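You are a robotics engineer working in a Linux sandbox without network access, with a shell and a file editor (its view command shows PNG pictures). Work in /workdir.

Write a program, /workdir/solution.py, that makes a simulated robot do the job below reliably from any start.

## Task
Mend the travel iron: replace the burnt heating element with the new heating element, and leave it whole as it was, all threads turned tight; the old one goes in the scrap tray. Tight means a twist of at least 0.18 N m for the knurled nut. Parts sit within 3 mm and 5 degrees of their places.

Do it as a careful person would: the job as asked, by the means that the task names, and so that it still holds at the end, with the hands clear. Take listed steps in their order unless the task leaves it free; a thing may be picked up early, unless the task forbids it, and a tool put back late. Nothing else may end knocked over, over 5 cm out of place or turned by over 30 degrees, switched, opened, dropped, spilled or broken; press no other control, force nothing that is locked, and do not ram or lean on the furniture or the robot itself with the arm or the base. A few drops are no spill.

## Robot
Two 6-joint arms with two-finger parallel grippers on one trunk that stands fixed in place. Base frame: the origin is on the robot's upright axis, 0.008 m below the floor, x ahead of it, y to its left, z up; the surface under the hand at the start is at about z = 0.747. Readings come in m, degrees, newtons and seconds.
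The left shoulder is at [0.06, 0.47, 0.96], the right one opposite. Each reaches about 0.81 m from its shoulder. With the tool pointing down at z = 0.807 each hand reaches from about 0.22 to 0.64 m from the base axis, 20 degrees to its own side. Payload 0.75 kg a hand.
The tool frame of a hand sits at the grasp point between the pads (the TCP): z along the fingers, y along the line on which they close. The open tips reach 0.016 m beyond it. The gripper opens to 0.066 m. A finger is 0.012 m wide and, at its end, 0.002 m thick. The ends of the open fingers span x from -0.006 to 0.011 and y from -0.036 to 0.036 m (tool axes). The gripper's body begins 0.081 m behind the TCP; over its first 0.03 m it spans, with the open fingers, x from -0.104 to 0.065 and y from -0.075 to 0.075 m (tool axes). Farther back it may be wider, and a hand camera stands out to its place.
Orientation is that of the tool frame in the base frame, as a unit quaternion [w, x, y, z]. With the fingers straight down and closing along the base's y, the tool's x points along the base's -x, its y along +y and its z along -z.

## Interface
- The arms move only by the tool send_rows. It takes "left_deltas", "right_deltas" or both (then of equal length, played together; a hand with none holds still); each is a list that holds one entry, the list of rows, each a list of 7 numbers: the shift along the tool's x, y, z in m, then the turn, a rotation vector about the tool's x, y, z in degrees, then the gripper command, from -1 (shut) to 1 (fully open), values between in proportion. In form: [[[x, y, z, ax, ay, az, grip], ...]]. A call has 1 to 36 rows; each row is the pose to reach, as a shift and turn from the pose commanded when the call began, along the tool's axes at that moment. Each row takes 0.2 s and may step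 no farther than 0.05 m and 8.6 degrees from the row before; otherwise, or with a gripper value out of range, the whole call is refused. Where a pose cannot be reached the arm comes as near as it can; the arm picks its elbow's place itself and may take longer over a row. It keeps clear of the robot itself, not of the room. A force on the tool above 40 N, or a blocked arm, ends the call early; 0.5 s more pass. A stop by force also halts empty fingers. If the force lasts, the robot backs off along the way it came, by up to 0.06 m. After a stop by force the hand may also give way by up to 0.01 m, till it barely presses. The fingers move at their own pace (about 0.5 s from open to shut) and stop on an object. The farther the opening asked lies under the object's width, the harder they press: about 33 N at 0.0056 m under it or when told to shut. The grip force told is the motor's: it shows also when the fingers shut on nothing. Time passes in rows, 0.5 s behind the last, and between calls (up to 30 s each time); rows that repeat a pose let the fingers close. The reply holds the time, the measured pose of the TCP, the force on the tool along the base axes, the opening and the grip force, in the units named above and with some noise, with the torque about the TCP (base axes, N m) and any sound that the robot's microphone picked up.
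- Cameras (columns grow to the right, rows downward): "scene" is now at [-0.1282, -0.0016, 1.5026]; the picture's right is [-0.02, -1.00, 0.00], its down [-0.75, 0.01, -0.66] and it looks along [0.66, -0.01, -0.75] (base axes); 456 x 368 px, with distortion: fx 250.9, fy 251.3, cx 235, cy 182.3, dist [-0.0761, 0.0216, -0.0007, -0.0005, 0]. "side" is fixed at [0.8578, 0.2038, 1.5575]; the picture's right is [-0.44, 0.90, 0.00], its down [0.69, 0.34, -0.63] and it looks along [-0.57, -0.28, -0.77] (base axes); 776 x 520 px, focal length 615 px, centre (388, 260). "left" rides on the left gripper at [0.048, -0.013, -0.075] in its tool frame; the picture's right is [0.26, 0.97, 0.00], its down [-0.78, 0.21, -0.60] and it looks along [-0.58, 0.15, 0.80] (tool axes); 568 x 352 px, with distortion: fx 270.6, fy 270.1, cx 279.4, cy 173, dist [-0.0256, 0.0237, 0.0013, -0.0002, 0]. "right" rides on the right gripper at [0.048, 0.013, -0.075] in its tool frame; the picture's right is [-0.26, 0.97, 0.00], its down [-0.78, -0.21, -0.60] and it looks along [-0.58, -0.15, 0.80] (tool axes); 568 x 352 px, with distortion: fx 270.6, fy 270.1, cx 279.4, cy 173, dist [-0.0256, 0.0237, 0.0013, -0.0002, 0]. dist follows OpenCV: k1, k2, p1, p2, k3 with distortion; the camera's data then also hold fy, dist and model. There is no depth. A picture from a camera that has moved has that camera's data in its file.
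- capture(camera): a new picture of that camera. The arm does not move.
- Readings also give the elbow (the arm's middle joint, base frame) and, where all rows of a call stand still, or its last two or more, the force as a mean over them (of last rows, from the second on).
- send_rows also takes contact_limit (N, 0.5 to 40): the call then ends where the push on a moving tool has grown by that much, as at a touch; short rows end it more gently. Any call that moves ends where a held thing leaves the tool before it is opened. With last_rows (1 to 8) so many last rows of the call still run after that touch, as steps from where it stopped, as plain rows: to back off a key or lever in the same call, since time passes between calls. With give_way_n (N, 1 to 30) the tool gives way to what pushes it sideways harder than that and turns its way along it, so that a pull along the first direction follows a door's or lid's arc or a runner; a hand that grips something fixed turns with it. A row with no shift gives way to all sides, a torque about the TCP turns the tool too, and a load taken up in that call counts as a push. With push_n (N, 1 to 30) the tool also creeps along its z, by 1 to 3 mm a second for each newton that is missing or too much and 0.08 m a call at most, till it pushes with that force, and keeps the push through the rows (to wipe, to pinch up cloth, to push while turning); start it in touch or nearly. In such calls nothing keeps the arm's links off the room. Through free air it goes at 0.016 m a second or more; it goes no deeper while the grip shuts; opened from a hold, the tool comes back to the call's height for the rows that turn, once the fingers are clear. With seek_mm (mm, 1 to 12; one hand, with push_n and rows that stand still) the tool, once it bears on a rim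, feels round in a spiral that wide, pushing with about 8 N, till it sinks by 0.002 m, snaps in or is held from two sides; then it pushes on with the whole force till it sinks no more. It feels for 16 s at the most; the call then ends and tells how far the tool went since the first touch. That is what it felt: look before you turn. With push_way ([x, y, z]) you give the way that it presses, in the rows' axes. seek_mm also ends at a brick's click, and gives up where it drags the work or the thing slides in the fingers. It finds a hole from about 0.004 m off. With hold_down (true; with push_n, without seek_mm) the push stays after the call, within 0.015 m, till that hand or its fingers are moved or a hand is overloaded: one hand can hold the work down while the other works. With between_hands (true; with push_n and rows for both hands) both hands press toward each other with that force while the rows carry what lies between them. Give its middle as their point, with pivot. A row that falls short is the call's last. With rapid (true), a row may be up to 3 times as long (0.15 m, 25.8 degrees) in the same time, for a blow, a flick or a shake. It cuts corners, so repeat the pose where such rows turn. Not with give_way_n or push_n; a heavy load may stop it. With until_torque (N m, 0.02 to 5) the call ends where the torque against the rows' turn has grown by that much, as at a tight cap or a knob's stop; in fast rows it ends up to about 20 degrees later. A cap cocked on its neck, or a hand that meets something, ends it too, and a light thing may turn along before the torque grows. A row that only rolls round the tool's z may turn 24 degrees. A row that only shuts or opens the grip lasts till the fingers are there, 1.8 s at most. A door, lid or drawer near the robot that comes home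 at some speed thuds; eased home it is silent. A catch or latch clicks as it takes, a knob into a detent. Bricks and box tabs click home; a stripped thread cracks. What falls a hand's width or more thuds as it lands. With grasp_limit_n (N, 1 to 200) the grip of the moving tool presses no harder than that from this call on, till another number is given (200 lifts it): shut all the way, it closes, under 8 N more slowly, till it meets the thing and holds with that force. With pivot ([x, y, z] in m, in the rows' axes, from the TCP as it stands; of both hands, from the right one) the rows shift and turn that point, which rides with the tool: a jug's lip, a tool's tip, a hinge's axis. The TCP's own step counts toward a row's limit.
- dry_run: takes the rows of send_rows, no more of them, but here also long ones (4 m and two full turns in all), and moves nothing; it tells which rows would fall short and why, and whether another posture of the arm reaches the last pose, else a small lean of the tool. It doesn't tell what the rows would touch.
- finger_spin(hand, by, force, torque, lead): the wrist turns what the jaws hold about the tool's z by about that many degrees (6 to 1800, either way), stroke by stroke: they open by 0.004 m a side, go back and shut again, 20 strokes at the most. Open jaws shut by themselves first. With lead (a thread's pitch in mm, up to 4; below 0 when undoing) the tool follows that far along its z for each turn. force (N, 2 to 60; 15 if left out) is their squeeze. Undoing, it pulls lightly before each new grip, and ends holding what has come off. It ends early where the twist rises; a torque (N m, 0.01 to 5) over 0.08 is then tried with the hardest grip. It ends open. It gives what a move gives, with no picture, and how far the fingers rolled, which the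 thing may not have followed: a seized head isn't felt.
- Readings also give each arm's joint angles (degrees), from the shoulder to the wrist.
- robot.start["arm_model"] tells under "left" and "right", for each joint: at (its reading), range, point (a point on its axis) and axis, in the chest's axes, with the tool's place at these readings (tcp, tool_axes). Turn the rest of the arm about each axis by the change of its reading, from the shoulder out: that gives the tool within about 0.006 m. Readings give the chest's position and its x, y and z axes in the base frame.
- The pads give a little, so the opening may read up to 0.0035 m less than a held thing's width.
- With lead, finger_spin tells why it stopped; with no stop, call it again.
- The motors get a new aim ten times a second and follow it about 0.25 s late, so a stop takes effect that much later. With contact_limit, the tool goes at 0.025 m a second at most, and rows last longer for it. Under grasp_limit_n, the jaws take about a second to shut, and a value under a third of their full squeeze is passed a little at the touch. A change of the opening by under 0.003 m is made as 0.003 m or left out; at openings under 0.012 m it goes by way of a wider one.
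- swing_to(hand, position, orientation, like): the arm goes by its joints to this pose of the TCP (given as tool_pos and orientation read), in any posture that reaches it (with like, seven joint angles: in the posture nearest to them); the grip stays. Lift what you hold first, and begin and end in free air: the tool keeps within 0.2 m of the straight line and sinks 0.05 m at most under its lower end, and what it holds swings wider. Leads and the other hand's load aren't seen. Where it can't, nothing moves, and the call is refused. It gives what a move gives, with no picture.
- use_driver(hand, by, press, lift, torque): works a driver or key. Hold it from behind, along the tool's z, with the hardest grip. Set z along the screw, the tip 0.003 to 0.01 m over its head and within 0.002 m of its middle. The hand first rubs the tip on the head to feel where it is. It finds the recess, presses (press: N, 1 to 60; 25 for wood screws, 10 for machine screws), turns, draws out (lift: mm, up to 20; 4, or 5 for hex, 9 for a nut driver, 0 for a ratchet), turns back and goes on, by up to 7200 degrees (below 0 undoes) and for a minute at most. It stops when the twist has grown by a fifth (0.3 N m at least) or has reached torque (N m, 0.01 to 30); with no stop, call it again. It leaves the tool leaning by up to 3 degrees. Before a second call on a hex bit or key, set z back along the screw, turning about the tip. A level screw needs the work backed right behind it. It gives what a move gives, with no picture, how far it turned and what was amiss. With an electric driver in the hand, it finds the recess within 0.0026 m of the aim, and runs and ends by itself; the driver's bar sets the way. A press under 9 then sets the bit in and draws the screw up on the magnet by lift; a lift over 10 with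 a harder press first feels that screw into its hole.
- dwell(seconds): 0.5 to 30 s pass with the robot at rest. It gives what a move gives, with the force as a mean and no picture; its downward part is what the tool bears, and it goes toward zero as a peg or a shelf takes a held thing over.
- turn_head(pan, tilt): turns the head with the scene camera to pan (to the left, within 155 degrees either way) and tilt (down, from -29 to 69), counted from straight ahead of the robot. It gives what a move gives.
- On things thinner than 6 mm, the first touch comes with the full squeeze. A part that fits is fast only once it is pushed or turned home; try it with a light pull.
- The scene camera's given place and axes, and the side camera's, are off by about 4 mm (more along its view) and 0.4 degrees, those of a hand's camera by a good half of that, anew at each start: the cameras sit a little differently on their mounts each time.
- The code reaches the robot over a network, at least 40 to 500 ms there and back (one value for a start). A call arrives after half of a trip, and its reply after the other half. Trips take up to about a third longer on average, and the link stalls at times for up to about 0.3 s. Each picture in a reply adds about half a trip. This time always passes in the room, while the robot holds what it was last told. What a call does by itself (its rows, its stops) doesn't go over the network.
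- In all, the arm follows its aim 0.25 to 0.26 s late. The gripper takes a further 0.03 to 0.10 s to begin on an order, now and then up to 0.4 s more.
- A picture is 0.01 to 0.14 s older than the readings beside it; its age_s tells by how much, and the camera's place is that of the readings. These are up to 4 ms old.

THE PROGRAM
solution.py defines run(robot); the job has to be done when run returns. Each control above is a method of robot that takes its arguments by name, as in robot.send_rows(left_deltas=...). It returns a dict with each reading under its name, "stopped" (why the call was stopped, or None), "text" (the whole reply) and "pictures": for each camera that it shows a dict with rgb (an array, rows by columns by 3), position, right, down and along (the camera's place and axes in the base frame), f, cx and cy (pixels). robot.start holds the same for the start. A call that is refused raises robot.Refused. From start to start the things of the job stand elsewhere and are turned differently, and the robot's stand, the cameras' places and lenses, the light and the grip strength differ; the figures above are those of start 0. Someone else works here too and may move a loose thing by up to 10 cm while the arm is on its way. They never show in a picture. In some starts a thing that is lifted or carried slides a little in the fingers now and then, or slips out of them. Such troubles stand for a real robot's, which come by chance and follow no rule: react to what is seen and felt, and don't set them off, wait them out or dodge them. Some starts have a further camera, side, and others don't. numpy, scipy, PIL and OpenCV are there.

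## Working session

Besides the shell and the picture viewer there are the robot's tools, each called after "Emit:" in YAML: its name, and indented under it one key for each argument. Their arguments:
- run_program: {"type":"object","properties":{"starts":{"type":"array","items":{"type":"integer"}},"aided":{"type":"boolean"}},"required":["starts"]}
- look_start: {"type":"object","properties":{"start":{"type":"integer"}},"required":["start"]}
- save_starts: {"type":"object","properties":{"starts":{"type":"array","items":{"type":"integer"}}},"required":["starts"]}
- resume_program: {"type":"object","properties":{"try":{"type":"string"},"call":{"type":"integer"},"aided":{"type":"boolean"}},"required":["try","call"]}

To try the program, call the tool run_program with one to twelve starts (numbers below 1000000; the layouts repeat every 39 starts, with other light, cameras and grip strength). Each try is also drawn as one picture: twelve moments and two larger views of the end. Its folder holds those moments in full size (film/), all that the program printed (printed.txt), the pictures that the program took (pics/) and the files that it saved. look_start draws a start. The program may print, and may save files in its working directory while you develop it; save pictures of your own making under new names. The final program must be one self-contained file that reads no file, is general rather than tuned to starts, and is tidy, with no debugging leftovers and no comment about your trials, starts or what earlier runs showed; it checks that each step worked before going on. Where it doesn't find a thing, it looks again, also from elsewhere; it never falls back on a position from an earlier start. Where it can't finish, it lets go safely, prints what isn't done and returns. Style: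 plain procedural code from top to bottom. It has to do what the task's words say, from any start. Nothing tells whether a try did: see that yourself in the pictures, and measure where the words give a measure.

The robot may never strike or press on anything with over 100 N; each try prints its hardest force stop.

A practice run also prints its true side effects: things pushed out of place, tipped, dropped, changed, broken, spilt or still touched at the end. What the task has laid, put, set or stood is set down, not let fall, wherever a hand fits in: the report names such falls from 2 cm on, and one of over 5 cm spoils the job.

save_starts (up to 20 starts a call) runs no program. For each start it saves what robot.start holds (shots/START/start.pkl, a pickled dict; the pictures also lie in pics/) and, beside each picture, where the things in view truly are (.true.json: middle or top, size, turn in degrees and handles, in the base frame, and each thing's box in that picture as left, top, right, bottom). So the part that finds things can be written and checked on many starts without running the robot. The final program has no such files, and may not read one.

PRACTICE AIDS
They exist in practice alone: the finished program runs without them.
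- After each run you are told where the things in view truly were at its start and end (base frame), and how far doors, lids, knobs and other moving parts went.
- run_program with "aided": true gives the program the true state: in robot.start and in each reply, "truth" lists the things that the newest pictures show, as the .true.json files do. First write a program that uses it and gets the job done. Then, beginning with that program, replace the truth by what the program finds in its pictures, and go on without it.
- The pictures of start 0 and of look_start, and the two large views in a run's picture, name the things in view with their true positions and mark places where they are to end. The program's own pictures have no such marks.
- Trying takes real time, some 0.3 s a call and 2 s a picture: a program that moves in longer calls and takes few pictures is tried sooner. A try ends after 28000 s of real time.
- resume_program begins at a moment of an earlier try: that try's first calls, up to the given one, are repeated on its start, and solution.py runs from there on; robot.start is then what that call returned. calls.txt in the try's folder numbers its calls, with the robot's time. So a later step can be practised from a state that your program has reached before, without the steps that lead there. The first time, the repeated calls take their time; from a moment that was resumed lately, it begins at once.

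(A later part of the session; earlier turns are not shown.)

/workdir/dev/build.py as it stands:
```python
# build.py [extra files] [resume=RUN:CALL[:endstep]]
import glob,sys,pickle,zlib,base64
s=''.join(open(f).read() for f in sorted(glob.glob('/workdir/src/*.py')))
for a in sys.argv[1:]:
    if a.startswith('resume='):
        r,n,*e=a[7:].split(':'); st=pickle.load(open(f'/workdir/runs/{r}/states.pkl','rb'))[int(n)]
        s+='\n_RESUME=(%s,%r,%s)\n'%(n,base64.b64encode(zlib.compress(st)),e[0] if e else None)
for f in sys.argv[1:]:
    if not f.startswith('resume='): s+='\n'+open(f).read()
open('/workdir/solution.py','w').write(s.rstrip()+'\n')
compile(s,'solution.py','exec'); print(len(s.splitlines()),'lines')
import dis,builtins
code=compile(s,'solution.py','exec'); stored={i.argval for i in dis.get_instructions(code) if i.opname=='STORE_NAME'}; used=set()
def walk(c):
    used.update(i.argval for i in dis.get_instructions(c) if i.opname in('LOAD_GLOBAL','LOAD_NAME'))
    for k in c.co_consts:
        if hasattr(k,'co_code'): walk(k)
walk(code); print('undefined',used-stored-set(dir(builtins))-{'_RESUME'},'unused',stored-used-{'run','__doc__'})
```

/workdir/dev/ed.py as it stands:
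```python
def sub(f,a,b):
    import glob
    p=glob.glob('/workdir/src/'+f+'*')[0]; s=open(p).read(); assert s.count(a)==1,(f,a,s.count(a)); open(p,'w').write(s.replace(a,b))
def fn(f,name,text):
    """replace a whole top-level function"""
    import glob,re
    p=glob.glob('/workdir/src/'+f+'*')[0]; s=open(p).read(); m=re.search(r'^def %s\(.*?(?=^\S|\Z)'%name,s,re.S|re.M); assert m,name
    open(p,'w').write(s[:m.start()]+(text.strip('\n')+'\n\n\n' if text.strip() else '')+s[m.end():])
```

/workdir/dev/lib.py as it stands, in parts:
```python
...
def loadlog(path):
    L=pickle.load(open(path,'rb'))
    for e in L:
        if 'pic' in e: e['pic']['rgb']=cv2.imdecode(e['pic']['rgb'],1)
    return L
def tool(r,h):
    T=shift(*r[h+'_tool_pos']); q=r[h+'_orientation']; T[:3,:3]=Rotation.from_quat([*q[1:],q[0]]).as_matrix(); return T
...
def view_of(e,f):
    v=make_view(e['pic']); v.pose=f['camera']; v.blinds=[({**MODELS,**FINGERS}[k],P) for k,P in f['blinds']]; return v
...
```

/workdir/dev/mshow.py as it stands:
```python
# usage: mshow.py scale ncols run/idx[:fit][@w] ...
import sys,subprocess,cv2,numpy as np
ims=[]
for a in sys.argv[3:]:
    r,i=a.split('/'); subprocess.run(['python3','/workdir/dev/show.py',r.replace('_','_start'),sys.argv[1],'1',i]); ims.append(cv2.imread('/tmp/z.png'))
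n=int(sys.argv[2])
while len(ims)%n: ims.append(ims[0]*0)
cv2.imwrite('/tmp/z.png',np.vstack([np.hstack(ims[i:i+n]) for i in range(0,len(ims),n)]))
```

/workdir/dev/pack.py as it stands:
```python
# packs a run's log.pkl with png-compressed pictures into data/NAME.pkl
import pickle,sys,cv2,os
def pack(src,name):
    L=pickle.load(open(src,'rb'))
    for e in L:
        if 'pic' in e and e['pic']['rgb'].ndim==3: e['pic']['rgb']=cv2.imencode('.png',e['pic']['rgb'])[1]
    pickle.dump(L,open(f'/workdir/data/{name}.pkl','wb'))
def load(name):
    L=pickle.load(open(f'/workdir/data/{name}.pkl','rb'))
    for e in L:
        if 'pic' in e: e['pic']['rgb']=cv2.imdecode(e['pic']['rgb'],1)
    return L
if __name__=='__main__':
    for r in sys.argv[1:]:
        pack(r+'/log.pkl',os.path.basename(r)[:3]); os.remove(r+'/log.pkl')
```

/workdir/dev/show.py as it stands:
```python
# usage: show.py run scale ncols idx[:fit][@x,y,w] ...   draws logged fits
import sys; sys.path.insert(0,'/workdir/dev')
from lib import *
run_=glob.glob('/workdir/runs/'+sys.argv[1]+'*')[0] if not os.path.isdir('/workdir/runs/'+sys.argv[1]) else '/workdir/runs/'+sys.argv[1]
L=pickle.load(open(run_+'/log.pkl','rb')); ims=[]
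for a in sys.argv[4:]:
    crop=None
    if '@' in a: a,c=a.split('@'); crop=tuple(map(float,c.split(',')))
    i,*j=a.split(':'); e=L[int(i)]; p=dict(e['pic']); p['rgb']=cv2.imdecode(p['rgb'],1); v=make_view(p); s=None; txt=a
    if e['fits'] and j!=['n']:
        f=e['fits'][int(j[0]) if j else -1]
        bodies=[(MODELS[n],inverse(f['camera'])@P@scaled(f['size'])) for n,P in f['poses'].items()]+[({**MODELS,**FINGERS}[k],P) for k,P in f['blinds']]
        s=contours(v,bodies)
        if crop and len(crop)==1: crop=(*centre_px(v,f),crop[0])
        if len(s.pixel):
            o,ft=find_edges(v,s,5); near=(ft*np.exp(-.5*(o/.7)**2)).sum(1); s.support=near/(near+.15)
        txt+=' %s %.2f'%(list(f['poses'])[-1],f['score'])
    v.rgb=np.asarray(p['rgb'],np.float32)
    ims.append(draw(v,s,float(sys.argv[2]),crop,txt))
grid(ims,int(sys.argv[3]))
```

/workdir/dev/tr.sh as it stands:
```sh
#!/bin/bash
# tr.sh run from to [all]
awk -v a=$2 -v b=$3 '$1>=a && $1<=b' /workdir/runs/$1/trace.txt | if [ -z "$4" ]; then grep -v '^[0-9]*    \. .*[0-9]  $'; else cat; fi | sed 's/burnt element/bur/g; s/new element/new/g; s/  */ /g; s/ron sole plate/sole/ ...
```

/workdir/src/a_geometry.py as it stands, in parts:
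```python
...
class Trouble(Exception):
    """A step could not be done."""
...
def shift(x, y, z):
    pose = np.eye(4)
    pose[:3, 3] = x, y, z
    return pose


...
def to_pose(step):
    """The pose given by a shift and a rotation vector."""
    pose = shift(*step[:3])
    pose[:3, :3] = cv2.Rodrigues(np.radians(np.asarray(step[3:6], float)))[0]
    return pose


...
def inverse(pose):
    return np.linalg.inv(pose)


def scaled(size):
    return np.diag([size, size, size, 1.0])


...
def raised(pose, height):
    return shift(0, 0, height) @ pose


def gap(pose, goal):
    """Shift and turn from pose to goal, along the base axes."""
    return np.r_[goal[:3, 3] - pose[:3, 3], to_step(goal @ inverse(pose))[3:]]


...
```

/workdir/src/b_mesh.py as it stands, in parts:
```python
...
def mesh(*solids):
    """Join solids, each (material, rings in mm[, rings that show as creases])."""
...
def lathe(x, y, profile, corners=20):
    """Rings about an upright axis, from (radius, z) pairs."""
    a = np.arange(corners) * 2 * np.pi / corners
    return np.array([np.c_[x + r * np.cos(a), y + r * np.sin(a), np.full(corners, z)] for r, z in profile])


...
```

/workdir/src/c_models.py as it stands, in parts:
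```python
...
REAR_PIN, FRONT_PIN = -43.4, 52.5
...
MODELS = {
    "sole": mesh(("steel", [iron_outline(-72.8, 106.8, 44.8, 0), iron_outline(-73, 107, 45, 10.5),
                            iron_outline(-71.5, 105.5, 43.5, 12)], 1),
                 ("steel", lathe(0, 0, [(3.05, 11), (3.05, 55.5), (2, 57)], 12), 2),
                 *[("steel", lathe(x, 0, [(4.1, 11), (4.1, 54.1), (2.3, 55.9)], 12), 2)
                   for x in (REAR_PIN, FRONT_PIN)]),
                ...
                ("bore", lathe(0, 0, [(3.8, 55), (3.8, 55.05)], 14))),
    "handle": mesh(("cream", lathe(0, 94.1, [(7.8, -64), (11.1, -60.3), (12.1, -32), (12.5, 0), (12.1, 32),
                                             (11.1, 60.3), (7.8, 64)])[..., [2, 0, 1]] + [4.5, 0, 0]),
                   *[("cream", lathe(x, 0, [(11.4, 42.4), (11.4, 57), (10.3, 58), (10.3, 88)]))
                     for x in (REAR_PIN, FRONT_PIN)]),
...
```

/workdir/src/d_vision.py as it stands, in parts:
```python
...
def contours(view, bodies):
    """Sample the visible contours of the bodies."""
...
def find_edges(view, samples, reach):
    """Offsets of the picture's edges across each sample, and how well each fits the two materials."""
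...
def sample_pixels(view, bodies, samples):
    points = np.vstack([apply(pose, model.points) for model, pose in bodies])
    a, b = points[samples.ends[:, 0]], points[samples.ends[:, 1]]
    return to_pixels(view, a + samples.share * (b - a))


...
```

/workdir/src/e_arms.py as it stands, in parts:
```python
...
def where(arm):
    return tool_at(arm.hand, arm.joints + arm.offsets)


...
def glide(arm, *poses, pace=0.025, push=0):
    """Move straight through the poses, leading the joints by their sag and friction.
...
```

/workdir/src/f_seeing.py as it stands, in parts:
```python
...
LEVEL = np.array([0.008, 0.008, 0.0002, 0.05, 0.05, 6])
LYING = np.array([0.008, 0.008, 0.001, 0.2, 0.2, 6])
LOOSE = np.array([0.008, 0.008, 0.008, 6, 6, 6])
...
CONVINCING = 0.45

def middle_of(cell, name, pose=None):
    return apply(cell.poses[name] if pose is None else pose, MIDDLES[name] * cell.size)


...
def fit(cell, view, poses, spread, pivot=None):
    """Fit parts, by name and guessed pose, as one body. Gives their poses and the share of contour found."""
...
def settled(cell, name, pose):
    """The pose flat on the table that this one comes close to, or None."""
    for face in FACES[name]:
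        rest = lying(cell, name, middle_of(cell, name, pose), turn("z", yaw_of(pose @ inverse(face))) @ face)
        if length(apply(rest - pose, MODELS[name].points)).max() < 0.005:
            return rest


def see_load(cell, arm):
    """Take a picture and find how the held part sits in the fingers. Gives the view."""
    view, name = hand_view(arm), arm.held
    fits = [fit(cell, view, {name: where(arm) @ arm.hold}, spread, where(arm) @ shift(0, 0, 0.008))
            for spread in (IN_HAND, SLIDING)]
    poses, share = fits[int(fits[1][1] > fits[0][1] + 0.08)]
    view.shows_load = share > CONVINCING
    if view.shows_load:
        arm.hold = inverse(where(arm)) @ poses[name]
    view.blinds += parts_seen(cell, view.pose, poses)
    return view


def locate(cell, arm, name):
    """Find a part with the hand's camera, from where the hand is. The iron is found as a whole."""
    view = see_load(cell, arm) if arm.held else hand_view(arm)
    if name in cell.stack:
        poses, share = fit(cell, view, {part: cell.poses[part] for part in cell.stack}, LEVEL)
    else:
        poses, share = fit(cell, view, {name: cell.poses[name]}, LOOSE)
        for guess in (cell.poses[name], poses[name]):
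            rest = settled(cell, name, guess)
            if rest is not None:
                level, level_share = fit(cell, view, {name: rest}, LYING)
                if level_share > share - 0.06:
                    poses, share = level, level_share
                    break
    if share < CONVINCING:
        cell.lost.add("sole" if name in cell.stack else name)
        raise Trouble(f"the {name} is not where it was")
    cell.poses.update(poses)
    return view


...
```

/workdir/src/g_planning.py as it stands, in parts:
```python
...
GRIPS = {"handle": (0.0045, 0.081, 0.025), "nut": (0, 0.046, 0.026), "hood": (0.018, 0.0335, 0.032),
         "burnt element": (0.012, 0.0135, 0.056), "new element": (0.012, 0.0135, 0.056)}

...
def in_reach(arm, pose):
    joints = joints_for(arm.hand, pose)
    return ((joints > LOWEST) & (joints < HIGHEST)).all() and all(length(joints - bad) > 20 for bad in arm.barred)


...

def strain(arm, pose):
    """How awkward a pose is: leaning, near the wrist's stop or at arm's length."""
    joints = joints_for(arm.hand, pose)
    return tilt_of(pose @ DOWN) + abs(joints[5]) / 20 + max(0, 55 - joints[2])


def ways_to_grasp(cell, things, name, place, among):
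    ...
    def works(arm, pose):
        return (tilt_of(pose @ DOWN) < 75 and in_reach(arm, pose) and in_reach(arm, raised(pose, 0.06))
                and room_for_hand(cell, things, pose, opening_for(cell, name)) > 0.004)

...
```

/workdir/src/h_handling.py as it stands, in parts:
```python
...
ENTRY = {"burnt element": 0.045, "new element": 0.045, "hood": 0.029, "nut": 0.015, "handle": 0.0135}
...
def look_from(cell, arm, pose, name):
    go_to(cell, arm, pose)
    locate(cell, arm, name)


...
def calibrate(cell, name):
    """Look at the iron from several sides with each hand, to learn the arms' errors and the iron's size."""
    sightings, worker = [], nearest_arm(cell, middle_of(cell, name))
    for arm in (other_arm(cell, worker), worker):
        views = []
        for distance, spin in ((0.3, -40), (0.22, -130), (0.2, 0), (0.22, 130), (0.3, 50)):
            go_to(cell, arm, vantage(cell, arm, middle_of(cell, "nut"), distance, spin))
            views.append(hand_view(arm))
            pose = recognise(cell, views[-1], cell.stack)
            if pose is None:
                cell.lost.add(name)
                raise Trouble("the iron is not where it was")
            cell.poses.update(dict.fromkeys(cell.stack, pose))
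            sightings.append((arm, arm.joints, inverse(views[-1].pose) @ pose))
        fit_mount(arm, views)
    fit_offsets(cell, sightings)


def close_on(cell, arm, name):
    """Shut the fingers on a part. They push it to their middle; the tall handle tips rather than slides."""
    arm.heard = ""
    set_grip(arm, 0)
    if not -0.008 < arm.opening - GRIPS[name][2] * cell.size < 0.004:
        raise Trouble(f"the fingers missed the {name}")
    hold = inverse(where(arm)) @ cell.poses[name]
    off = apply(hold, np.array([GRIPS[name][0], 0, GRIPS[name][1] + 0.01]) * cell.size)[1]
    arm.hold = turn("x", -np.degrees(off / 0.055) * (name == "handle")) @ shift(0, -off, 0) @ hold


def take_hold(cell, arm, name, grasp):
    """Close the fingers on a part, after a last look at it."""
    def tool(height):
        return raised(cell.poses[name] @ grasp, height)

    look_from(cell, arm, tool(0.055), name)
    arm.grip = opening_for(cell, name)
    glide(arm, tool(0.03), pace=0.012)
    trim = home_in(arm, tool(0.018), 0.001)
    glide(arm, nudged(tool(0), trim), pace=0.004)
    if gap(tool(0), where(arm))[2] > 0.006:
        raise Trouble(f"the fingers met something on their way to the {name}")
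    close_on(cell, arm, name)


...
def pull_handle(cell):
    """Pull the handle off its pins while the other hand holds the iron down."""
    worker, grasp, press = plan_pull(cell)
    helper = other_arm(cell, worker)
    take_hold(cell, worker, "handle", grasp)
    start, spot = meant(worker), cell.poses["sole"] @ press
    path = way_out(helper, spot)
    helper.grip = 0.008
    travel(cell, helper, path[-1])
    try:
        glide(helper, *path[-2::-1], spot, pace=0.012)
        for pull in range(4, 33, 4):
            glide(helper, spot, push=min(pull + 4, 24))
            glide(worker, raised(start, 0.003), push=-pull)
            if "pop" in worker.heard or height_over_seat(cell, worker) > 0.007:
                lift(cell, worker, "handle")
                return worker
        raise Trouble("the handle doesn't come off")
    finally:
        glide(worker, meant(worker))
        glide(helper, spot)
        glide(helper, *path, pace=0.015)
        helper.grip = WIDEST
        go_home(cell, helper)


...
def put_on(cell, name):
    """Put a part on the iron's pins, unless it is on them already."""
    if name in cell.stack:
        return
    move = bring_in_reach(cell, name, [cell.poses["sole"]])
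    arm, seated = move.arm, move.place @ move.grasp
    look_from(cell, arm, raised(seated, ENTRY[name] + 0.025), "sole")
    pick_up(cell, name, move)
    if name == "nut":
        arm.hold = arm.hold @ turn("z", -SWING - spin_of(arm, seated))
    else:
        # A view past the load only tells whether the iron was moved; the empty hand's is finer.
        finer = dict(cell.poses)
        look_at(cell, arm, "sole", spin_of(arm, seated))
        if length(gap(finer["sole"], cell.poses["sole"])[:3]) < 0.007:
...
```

```bash
cd /workdir; a=$(grep "STEP 11" runs/029_start8/trace.txt | head -1 | cut -d' ' -f1); dev/tr.sh 029_start8 $a 560 | grep -v "hood \[0\|home_in\|touched" | cut -c1-120 | sed 's/sole+new+hood+nut/S/'; a=$(grep "STEP 11" runs/029_start3/trace.txt | head -1 | cut -d' ' -f1); dev/tr.sh 029_start3 $a 600 | grep -v "hood \[0\|home_in" | cut -c1-120 | sed 's/sole+new+hood+nut/S/'
```

```text
468 STEP 11 put_on handle
472 fit 76 S 0.67 [-2.6 2.3 -0.2 -0. 0. -0.7] tilt0.2 ERR [2.1 2.3 1.9] 0 t0
472 take_hold left handle 
475 fit 77 handle 0.83 [-0.7 -1.5 1.5 0.1 -1.3 -0.1] tilt1.3 ERR [-0.3 0.3 5. ] 0 t0
475 fit 77 handle 0.81 [ 0.4 -0.1 2.1 -0. -0. -0. ] tilt0.0 ERR [0.7 1.6 3.7] 0 t0
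480 lift left handle
482 fit 78 handle 0.79 [-0.2 -0.5 -0. -0. 0.1 -0.5] tilt0.2 ERR [0.3 2.1 3.4] 0 t1
482 fit 78 handle 0.79 [ 1. 0.5 -0.3 -0.7 0.9 -0.4] tilt1.2 ERR [1.4 3.1 3.2] 0 t1
485 fit 79 handle 0.74 [ 0.5 -0.4 0.1 0. 0. 0.2] tilt0.7 ERR [4.3 2.4 0.5] 0 t4
485 fit 79 handle 0.77 [ 1.1 -1.1 0.5 0.9 1. 0.4] tilt1.6 ERR [5. 1.7 1. ] 1 t4
485 fit 79 S 0.67 [ 0.5 -0.7 -0.1 -0. -0. 0.2] tilt0.2 ERR [2.6 1.5 1.8] 1 t0
488 fit 80 handle 0.69 [ 0.6 -0.2 0.1 0. 0.1 0.2] tilt0.3 ERR [3.4 3.9 0.9] 1 t6
488 fit 80 handle 0.74 [ 2.4 -1.3 0.6 1.1 2. 0.5] tilt2.2 ERR [5.2 2.8 1.4] 1 t6
489 true el iron handle [0.329, 0.218, 0.824] -29.0 6 [0.792, 0.856]
491 entered handle 0 12.8 [ 2. 0.6 13.5 0.1 -0.5 0.2]
491 true el iron handle [0.329, 0.218, 0.82] -29.0 6 [0.788, 0.852]
495 fit 81 handle 0.71 [ 0. -0. 0.1 0.1 0.1 0. ] tilt0.1 ERR [3.9 3.7 0.8] 1 t6
495 fit 81 handle 0.74 [ 2.1 -1.2 0.5 1.2 2.2 0.4] tilt2.3 ERR [6. 2.5 1.2] 1 t6
498 true el iron handle [0.329, 0.217, 0.824] -29.0 6 [0.792, 0.857]
500 entered handle 1 12.8 [ 2.5 0.4 13.7 -0.1 -0.4 0.6]
500 true el iron handle [0.33, 0.217, 0.82] -28.0 6 [0.788, 0.852]
504 fit 82 handle 0.70 [ 0.1 -0. 0.1 0. 0.1 0.1] tilt0.2 ERR [4. 3.4 1.1] 0 t6
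504 fit 82 handle 0.75 [ 2. -1.1 0.4 1. 1.9 0.5] tilt1.9 ERR [5.8 2.3 1.4] 1 t6
506 true el iron handle [0.328, 0.22, 0.824] -29.0 6 [0.792, 0.856]
508 entered handle 2 12.8 [ 0.2 1.4 13.8 -0.2 -0.5 -0.1]
508 true el iron handle [0.328, 0.22, 0.82] -29.0 6 [0.788, 0.852]
512 fit 83 handle 0.72 [-0.1 0. 0.1 0.1 0.1 -0. ] tilt0.1 ERR [3.1 3.5 1.1] 1 t6
512 fit 83 handle 0.75 [ 1.8 -1.1 0.4 1.1 2. 0.4] tilt2.2 ERR [5.1 2.4 1.5] 1 t6
514 true el iron handle [0.327, 0.216, 0.824] -29.0 6 [0.791, 0.856]
516 entered handle 3 12.8 [ 1.7 -2.5 13.9 0.3 -0.4 -0.2]
516 true el iron handle [0.328, 0.215, 0.82] -29.0 6 [0.788, 0.852]
517 TROUBLE the handle doesn't go on
517 recover 
517 park left
517 set_down left 
520 fit 84 handle 0.72 [ 0.4 0.4 0.1 -0. 0. 0.3] tilt0.3 ERR [-0.2 4.6 2.4] 0 t6
520 fit 84 handle 0.75 [ 0. -0.1 1. -0.3 0.4 0.4] tilt0.2 ERR [-0.5 4.1 3.2] 1 t6
525 fit 85 handle 0.83 [ 0.1 -5.9 1.8 1.6 -0.1 -0.1] tilt1.9 ERR [-1. 1.4 4.8] 0 t0
525 fit 85 handle 0.81 [ 1.8 -4.9 1.8 0. 0. -0. ] tilt0.0 ERR [0.7 2.4 3.4] 0 t0
525 STEP 11 put_on handle
528 fit 86 S 0.70 [ 0.4 -0.3 -0.2 -0. 0. 0. ] tilt0.2 ERR [2.5 2. 1.7] 0 t0
528 take_hold left handle 
531 fit 87 handle 0.83 [-1.5 -1.8 1.8 -0. -1.5 -0.1] tilt1.5 ERR [-0.8 0.7 5.2] 0 t0
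531 fit 87 handle 0.81 [-0.4 -0.3 2.2 -0. -0. -0. ] tilt0.0 ERR [0.3 2.1 3.8] 0 t0
536 lift left handle
538 fit 88 handle 0.78 [-0.1 -0.3 -0. -0. 0. -0.3] tilt0.9 ERR [0.8 1.3 3.3] 0 t2
538 fit 88 handle 0.79 [ 1.2 0.7 -0.3 -0.7 0.9 -0.1] tilt1.7 ERR [2. 2.3 3. ] 1 t2
541 fit 89 handle 0.76 [-0.1 0. -0. 0. 0. -0.1] tilt1.5 ERR [3.3 0.7 2.2] 0 t1
541 fit 89 handle 0.78 [ 1. -1. -0.2 0.8 0.8 0.1] tilt2.3 ERR [ 4.4 -0.3 2. ] 0 t1
541 fit 89 S 0.67 [ 0.5 -0.9 -0. -0. -0. 0.2] tilt0.2 ERR [3. 1.1 1.7] 1 t0
544 fit 90 handle 0.74 [ 0.1 -0. -0. 0. 0. 0.1] tilt0.2 ERR [1. 1.8 2.3] 0 t2
544 fit 90 handle 0.76 [ 2.9 -1.4 -0.6 0.9 1.7 0.4] tilt1.9 ERR [3.8 0.4 1.7] 1 t2
545 true el iron handle [0.331, 0.22, 0.823] -29.0 2 [0.791, 0.854]
547 entered handle 0 12.8 [-1.4 -0.7 3.8 0.3 0.1 -0. ]
547 true el iron handle [0.329, 0.219, 0.809] -29.0 2 [0.778, 0.84]
551 . l t1072 [331.4 217.8 827.7] q5 14.4 F [1.1, -1.2, 17.6] Mz 0.04 op20.9 33.1 HEARD snap
552 height handle 0.6730466358363107
556 fit 91 S+handle 0.72 [ 0.5 -0.2 0. -0. 0. -0. ] tilt0.2 ERR [3. 1.8 1.7] 0 t0
556 fit 91 handle 0.77 [-0.2 0. 0.9 0. -0. -0. ] tilt0.2 ERR [2.3 1.4 2.2] 0 t0
556 on pins handle 0.9338247409759193
556 true el iron handle [0.33, 0.22, 0.806] -29.0 0 [0.775, 0.837]
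558 END wall 1218 cpu 93 pics 92
525 STEP 11 put_on handle
529 fit 80 S 0.68 [-0.9 1.2 -0. -0. 0. -0.4] tilt0.1 ERR [-0.2 -5.8 -0.1] -1 t0
529 take_hold left handle 
533 fit 81 handle 0.83 [ 0.3 -0.5 0.9 0.4 -0.5 -0.2] tilt0.7 ERR [ 2.4 -7.8 2.7] -1 t0
533 fit 81 handle 0.82 [ 0.2 0.5 1.4 -0. -0. -0.1] tilt0.0 ERR [ 2.3 -6.7 1.8] -1 t0
540 lift left handle
542 fit 82 handle 0.67 [ 0.2 -1.2 -0.1 -0. -0. 0.5] tilt0.4 ERR [ 2. -7.7 1.3] -1 t1
542 fit 82 handle 0.71 [ 0.1 -0.2 -1.2 0.3 -0. 0.4] tilt0.6 ERR [ 1.9 -6.7 0.3] -1 t1
546 fit 83 handle 0.64 [ 0.1 0.1 -0.1 -0. -0. 0.1] tilt9.6 ERR [-4. -3.5 1.2] -1 t10
546 fit 83 handle 0.71 [ 2.9 -1.8 -0.9 0.7 1. 0.2] tilt8.3 ERR [-1.2 -5.4 0.4] -1 t10
546 fit 83 S 0.71 [ 1.1 0. 0.1 -0. -0. 0.3] tilt0.1 ERR [ 0.9 -5.8 -0.1] -1 t0
549 fit 84 handle 0.66 [-0. 0.1 -0.1 -0. -0. -0.2] tilt0.5 ERR [-2.7 -3.2 1.8] -2 t1
549 fit 84 handle 0.69 [ 1.1 -0.8 -1. 0.2 0.2 -0.2] tilt0.9 ERR [-1.5 -4.1 0.9] -2 t1
554 true el iron handle [0.517, 0.127, 0.833] -41.0 1 [0.802, 0.863]
555 touched 12.6 [ 0.5 0.7 13.3 0.1 -0.1 0. ]
556 entered handle 0 12.6 [-0.4 0.5 11.1 0. 0. -0.1]
556 true el iron handle [0.516, 0.127, 0.829] -41.0 0 [0.799, 0.86]
560 fit 85 handle 0.73 [ 1.7 -1.3 0.1 -0.1 -0.1 0.3] tilt0.5 ERR [-0.5 -4.8 -0.3] -1 t0
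560 fit 85 handle 0.74 [ 1.2 -1. 0.5 -0.3 -0.3 0.3] tilt0.6 ERR [-1. -4.5 0.1] -1 t0
569 true el iron handle [0.515, 0.129, 0.837] -41.0 0 [0.806, 0.868]
570 touched 12.6 [ 0.3 0.6 9.3 0.2 -0.4 -0.1]
571 entered handle 1 12.6 [-2. 0.4 2.3 0.1 0.2 -0.1]
571 true el iron handle [0.514, 0.129, 0.821] -41.0 1 [0.789, 0.852]
576 . l t1098 [514.5 133.5 841.3] q5 -2.5 F [6.0, -4.3, 19.6] Mz -0.02 op20.5 32.8 HEARD snap
577 height handle 0.11873668905083845
581 fit 86 S+handle 0.71 [ 0.3 -0.3 0.1 -0. 0. -0.1] tilt0.1 ERR [-0.8 -6.2 -0. ] -1 t0
581 fit 86 handle 0.77 [-0.1 0.2 0.5 0. -0. 0. ] tilt0.1 ERR [-0.5 -5.1 -0.4] -1 t0
581 on pins handle 0.5471525130437138
581 true el iron handle [0.515, 0.128, 0.819] -41.0 0 [0.788, 0.849]
583 END wall 1228 cpu 85 pics 87
```

```bash
cd /workdir; cat > /tmp/e.py <<'E'
import sys; sys.path.insert(0,'/workdir/dev')
from ed import *
sub('f','''def see_load(cell, arm):''','''def clearly_better(name, share, plain_share):
    """Whether a freer fit beats the plain one. Glints on the nut's chamfer easily pass for a tilt."""
    return share > plain_share + (0.2 if name == "nut" and plain_share > CONVINCING else 0.07)


def see_load(cell, arm):''')
sub('f','fits[int(fits[1][1] > fits[0][1] + 0.08)]','fits[int(clearly_better(name, fits[1][1], fits[0][1]))]')
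sub('f','''        for guess in (cell.poses[name], poses[name]):
            rest = settled(cell, name, guess)
            if rest is not None:
                level, level_share = fit(cell, view, {name: rest}, LYING)
                if level_share > share - 0.06:
''','''        for rest in (settled(cell, name, cell.poses[name]), settled(cell, name, poses[name])):
            if rest is not None:
                level, level_share = fit(cell, view, {name: rest}, LYING)
                if not clearly_better(name, share, level_share):
''')
sub('g','(0.012, 0.0135, 0.056), "new element": (0.012, 0.0135, 0.056)','(0.012, 0.0112, 0.055), "new element": (0.012, 0.0112, 0.055)')
sub('g','in_reach(arm, raised(pose, 0.06))','in_reach(arm, hover(pose))')
sub('g','''def strain(arm, pose):''','''def hover(pose):
    """The pose over a grasp from which the hand's camera sees the whole part."""
    return raised(pose, 0.055) @ shift(0.03, 0, 0)


def strain(arm, pose):''')
sub('h','look_from(cell, arm, tool(0.055), name)','look_from(cell, arm, hover(tool(0)), name)')
sub('h','look_from(cell, arm, raised(seated, ENTRY[name] + 0.025), "sole")','look_from(cell, arm, hover(seated), "sole")')
sub('h','glide(helper, spot, push=min(pull + 4, 24))','glide(helper, spot, push=helper.push + 4 * (helper.force[2] < min(pull + 8, 27)))')
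E
python3 /tmp/e.py; cat dev/shape.py | head -60
```

```text
# parametric shapes for model fitting
import json,os
COLOURS = {
    "table": ((0, 0, 0), (0.5, 0.06, 0.08)),
    "teal": ((0.2, -0.3, 0.05), (0.5, 0.08, 0.08)),
    "steel": ((0.45, 0.15, 0.12), (0.5, 0.07, 0.1)),
    "brass": ((0, 0.45, -0.9), (0.6, 0.15, 0.3)),
    "cream": ((0.55, 0.17, 0.0), (0.4, 0.05, 0.1)),
    "copper": ((0.1, 0.65, -0.35), (0.6, 0.2, 0.2)),
    "soot": ((-0.9, 0.3, 0.1), (0.3, 0.15, 0.15)),
    "black": ((-1.3, 0.1, 0.1), (0.3, 0.2, 0.2)),
    "hole": ((-0.6, 0.1, 0.1), (0.4, 0.4, 0.4)),
}
P0=dict(belly=-22,power=2.2,waist=0.11,tip=1.5,corner=4,s_ch=0.8,s_cz=0.8,s_in=0.8,
 rear=-45,front=54,pin_r=3.7,pin_z=54,pin_t=2.2,pin_c=2.5,stud_r=3,stud_t=2,stud_c=1.5,
 h1z=27,h1h=-68,h1n=100,h1w=39.5,h2z=32,h2h=-66,h2n=92,h2w=34,h3z=36,h3h=-63,h3n=78,h3w=22,
 p0=-60,p1=69,pw=16,pr=12,pz0=36,pz1=42,pc=1,r0=-67,r1=-62,rw=19,rz=30,hole_r=4.3,mid_r=3.7,
 n_c=0.8,n_h=3.3,
 b_z=94.4,b_e=11,b_c=7.5,b_x=60.5,po_r=9.5,po_r2=9,po_z=57,
 e0=-58,ew=29.5,e_belly=-20,e_power=2.2,e_waist=0.11,e_tip=1.5,e_corner=2,e_t=5,t_n=74,t_w=25,t_z=7,t_r=3.3,t_belly=-20,t_power=2.2,t_waist=0.1,t_tip=1.5,
 k0=-57,k1=-46,ky0=15,ky1=26,kz=13,e_hole=4.3,e_mid=3.7,dot=2.5)
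def build(P):
    p=Record(**P); sh=(p.belly,p.power,p.waist,p.tip,p.corner); M={}
    pins=[("steel",lathe(x,0,[(p.pin_r,11),(p.pin_r,p.pin_z-p.pin_c),(p.pin_t,p.pin_z)],12),2) for x in(p.rear,p.front)]
    pins.append(("steel",lathe(0,0,[(p.stud_r,11),(p.stud_r,57-p.stud_c),(p.stud_t,57)],12),2))
    M['sole']=mesh(("steel",[outline(-73+p.s_in,107-p.s_in,45-p.s_in,0,*sh),outline(-73,107,45,12-p.s_cz,*sh),outline(-73+p.s_ch,107-p.s_ch,45-p.s_ch,12,*sh)],1),*pins)
    def dome(h,n,w,z): return outline(h,n,w,z,h+(p.belly+73)/180*(n-h),*sh[1:])
    M['hood']=mesh(("teal",[dome(-71.5,105.5,43.5,12.1),dome(p.h1h,p.h1n,p.h1w,p.h1z),dome(p.h2h,p.h2n,p.h2w,p.h2z),dome(p.h3h,p.h3n,p.h3w,p.h3z)]),
      ("steel",[rounded_box(p.p0,p.p1,-p.pw,p.pw,p.pr,p.pz0,6),rounded_box(p.p0,p.p1,-p.pw,p.pw,p.pr,p.pz1-p.pc,6),rounded_box(p.p0+p.pc,p.p1-p.pc,-p.pw+p.pc,p.pw-p.pc,p.pr-p.pc,p.pz1,6)]),
      ("black",[rounded_box(p.r0,p.r1,-p.rw,p.rw,1,z,2) for z in(p.rz,45.7)]),
      *[("hole",lathe(x,0,[(r,p.pz1),(r,p.pz1+.05)],14)) for x,r in((p.rear,p.hole_r),(0,p.mid_r),(p.front,p.hole_r))])
    M['nut']=mesh(("brass",lathe(0,0,[(13-p.n_c,42),(13,42+p.n_c),(13,55-p.n_c),(13-p.n_c,55)],28)),("hole",lathe(0,0,[(p.n_h,55),(p.n_h,55.05)],14)))
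    mid=(p.rear+p.front)/2
    prof=[(p.b_c,-64)]+[(12.5-(12.5-p.b_e)*t*t,t*p.b_x) for t in np.linspace(-1,1,7)]+[(p.b_c,64)]
    M['handle']=mesh(("cream",lathe(0,p.b_z,prof)[...,[2,0,1]]+[mid,0,0]),*[("cream",lathe(x,0,[(p.po_r2,42.4),(p.po_r,p.po_z),(p.po_r,88)])) for x in(p.rear,p.front)])
    es=(p.e_belly,p.e_power,p.e_waist,p.e_tip,p.e_corner)
    path=outline(p.k1-1,p.t_n,p.t_w,12+p.t_z,p.t_belly,p.t_power,p.t_waist,p.t_tip,0)[1:-1]
    for name,st,bl in(('new','copper','cream'),('burnt','soot','soot')):
        M[name]=mesh((st,[outline(p.e0,p.e0+139.7,p.ew,z,*es) for z in(12.1,12+p.e_t)]),(st,tube(path,p.t_r)),
          *[(bl,[rounded_box(p.k0,p.k1,a,b,0.5,z,2) for z in(12+p.e_t,12+p.kz)],1) for a,b in((p.ky0,p.ky1),(-p.ky1,-p.ky0))],
          *[("brass",lathe((p.k0+p.k1)/2,s*(p.ky0+p.ky1)/2,[(p.dot,12+p.kz),(p.dot,25.5)],10)) for s in(1,-1)],
          *[("hole",lathe(x,0,[(r,12+p.e_t),(r,12.05+p.e_t)],14)) for x,r in((p.rear,p.e_hole),(0,p.e_mid),(p.front,p.e_hole))])
    return M
F0=dict(f0=-6,f1=6,g0=-22,g1=22,gy=0,gy2=0,fy=0,fz=16)
def fingers(P):
    p=Record(**P); out=[]
    for s in(1,-1):
        rings=np.array([[(p.g1,p.gy,-35),(p.g1,p.gy+14,-35),(p.g0,p.gy2+14,-35),(p.g0,p.gy2,-35)],[(p.f1,p.fy,p.fz),(p.f1,p.fy+2,p.fz),(p.f0,p.fy+2,p.fz),(p.f0,p.fy,p.fz)]])
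        out.append(mesh(("black",(rings*[1,s,1])[:,::s])))
    return out
def blinds():
    F=json.load(open('/workdir/data/F.json')); p=Record(**F); out=[]
    for s in(1,-1):
        rings=np.array([[(p.g1,p.gy,-35),(p.g1,p.gy+14,-35),(p.g0,p.gy2+14,-35),(p.g0,p.gy2,-35)],[(p.f1,p.fy,p.fz),(p.f1,p.fy+2,p.fz),(p.f0,p.fy+2,p.fz),(p.f0,p.fy,p.fz)]])
        rings[0]+=(rings[0]-rings[1])*.6
        hub=lathe(-44,0,[(20,9),(20,45)],12)[...,[1,2,0]]
        out.append(mesh(("black",(rings*[1,s,1])[:,::s]),("black",(hub*[1,s,1])[:,::s])))
    return out
```

```bash
cd /workdir; cat > dev/t_shape.py <<'E'
import sys; sys.path.insert(0,'/workdir/dev')
from lib import *
def gather(name,pats):
    D=[]
    for r in sorted(sum((glob.glob('/workdir/runs/'+p+'*') for p in pats),[])):
        for i,e in enumerate(loadlog(r+'/log.pkl')):
            fs=[f for f in e['fits'] if name in f['poses'] and f['score']>0.6 and e['cam']!='scene']
            if fs:
                f=max(fs,key=lambda f:(len(f['poses']),f['score'])); v=view_of(e,f)
                v.blinds=[b for b in v.blinds if b[0] is not MODELS[name]]
                D.append([v,dict(f['poses']),f['size']])
    return D
def refine(D,name,P,build,rounds=4):
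    keys=list(P)
    for it in range(rounds):
        Ms=[build(Record(**P))]+[build(Record(**{**P,k:P[k]+0.02})) for k in keys]; MODELS[name]=Ms[0]
        H=np.eye(len(keys))*4; g=np.zeros(len(keys)); sh=[]
        for d in D:
            v,poses,k=d; cell=Record(size=k,stack=[],poses={})
            poses,s_=fit(cell,v,poses,LOOSE); d[1]=poses; sh.append(s_)
            def B(M,x=np.zeros(6)): return [(M if n==name else MODELS[n],to_pose(x)@inverse(v.pose)@p@scaled(k)) for n,p in poses.items()]+v.blinds
            s=contours(v,B(Ms[0])); o,ft=find_edges(v,s,6); near=ft*np.exp(-.5*(o/1.2)**2); w=s.weight*near.sum(1)/(near.sum(1)+.15)*(s.body<len(poses)); r=(near*o).sum(1)/(near.sum(1)+1e-9)
            dd=lambda b:((sample_pixels(v,b,s)-s.pixel)*s.normal).sum(1)
            Jp=np.stack([dd(B(Ms[0],x)) for x in np.diag([1e-5]*3+[.005]*3)],1)*100; Js=np.stack([dd(B(M)) for M in Ms[1:]],1)/0.02
            q=np.sqrt(w)[:,None]; Jp*=q; Js*=q; r=r*q[:,0]; Js-=Jp@np.linalg.lstsq(Jp,Js,rcond=None)[0]
            H+=Js.T@Js; g+=Js.T@r
        st=np.linalg.solve(H,g)
        for k,x in zip(keys,st): P[k]+=1.3*x
        print('share %.3f'%np.mean(sh),' '.join('%s=%.2f'%kv for kv in P.items()),flush=True)
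if __name__=='__main__':
    D=gather('handle',['028','029']); print(len(D),sum(len(d[1])>1 for d in D))
    def build(p): return mesh(("cream", lathe(0, p.z, [(p.r0,-p.x0),(p.r1,-p.x1),(p.r2,-40),(p.r3,-20),(p.r4,0),(p.r3,20),(p.r2,40),(p.r1,p.x1),(p.r0,p.x0)],28)[..., [2, 0, 1]] + [p.m, 0, 0]),
                   *[("cream", lathe(x, 0, [(p.f, 42.4), (p.f, p.fz), (p.p, p.fz+1), (p.p2, 88)],28)) for x in (REAR_PIN, FRONT_PIN)])
    refine(D,'handle',dict(z=94.1,m=4.5,r0=7.8,x0=64,r1=11.1,x1=60.3,r2=11.8,r3=12.25,r4=12.5,f=11.4,fz=57,p=10.3,p2=10.3),build)
E
time python3 dev/t_shape.py; python3 dev/mshow.py 1 2 029_8/77:0 029_8/80:0
```

```text
215 127
share 0.711 z=94.37 m=4.33 r0=7.03 x0=64.70 r1=11.23 x1=60.44 r2=11.93 r3=12.66 r4=12.58 f=11.63 fz=57.70 p=11.04 p2=9.62
share 0.717 z=94.35 m=4.34 r0=6.93 x0=64.73 r1=11.21 x1=60.44 r2=11.92 r3=12.60 r4=12.57 f=11.64 fz=57.65 p=11.00 p2=9.50
share 0.717 z=94.35 m=4.34 r0=6.91 x0=64.75 r1=11.22 x1=60.42 r2=11.93 r3=12.61 r4=12.57 f=11.64 fz=57.67 p=11.01 p2=9.50
share 0.717 z=94.35 m=4.34 r0=6.91 x0=64.74 r1=11.22 x1=60.41 r2=11.93 r3=12.61 r4=12.57 f=11.64 fz=57.68 p=11.00 p2=9.49
real	2m50.673s
user	2m50.101s
sys	0m0.549s
```

View /tmp/z.png

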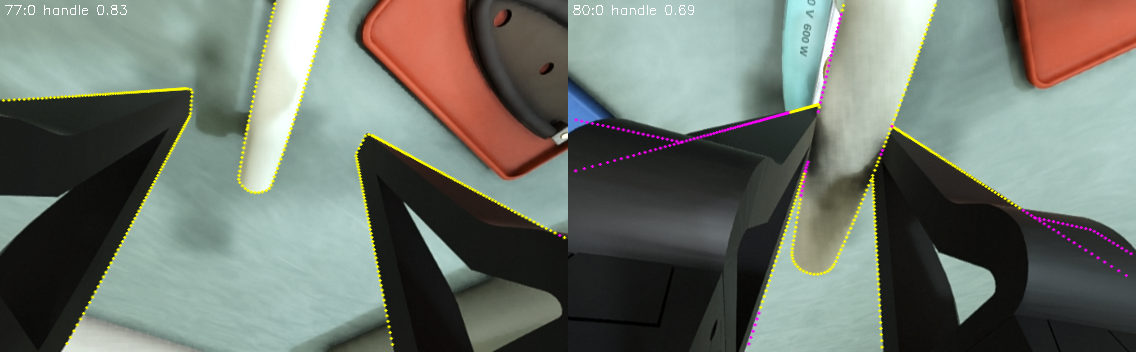

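```bash
cd /workdir; cat > /tmp/e.py <<'E'
import sys; sys.path.insert(0,'/workdir/dev')
from ed import *
sub('c','''lathe(0, 94.1, [(7.8, -64), (11.1, -60.3), (12.1, -32), (12.5, 0), (12.1, 32),
                                             (11.1, 60.3), (7.8, 64)])[..., [2, 0, 1]] + [4.5, 0, 0]),
                   *[("cream", lathe(x, 0, [(11.4, 42.4), (11.4, 57), (10.3, 58), (10.3, 88)]))''',
'''lathe(0, 94.35, [(6.9, -64.7), (11.25, -60.4), (12.65, -20), (12.65, 20),
                                              (11.25, 60.4), (6.9, 64.7)], 28)[..., [2, 0, 1]] + [4.5, 0, 0]),
                   *[("cream", lathe(x, 0, [(11.6, 42.4), (11.6, 57.7), (11, 58.7), (9.5, 88)]))''')
sub('f','LYING = np.array([0.008, 0.008, 0.001,','LYING = np.array([0.008, 0.008, 0.0003,')
sub('h','''    if gap(tool(0), where(arm))[2] > 0.006:
        raise Trouble(f"the fingers met something on their way to the {name}")
    close_on(cell, arm, name)
''','''    if gap(tool(0), where(arm))[2] > 0.007:
        raise lose(cell, name, f"the fingers met something on their way to the {name}")
    close_on(cell, arm, name)
''')
sub('h','''raise Trouble(f"the fingers missed the {name}")''','''raise lose(cell, name, f"the fingers missed the {name}")''')
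sub('f','''        cell.lost.add("sole" if name in cell.stack else name)
        raise Trouble(f"the {name} is not where it was")''','''        raise lose(cell, name, f"the {name} is not where it was")''')
sub('f','''        cell.lost.add(name)
        raise Trouble(f"the {name} is not on the iron")''','''        raise lose(cell, name, f"the {name} is not on the iron")''')
sub('h','''                cell.lost.add(name)
                raise Trouble("the iron is not where it was")''','''                raise lose(cell, name, "the iron is not where it was")''')
sub('f','''def middle_of(''','''def lose(cell, name, words):
    """Note that a part, or the iron with it, has to be searched for. Gives the trouble to raise."""
    cell.lost.add("sole" if name in cell.stack else name)
    return Trouble(words)


def middle_of(''')
E
python3 /tmp/e.py; python3 dev/build.py dev/trace.py
```

```text
1612 lines
undefined set() unused set()
```

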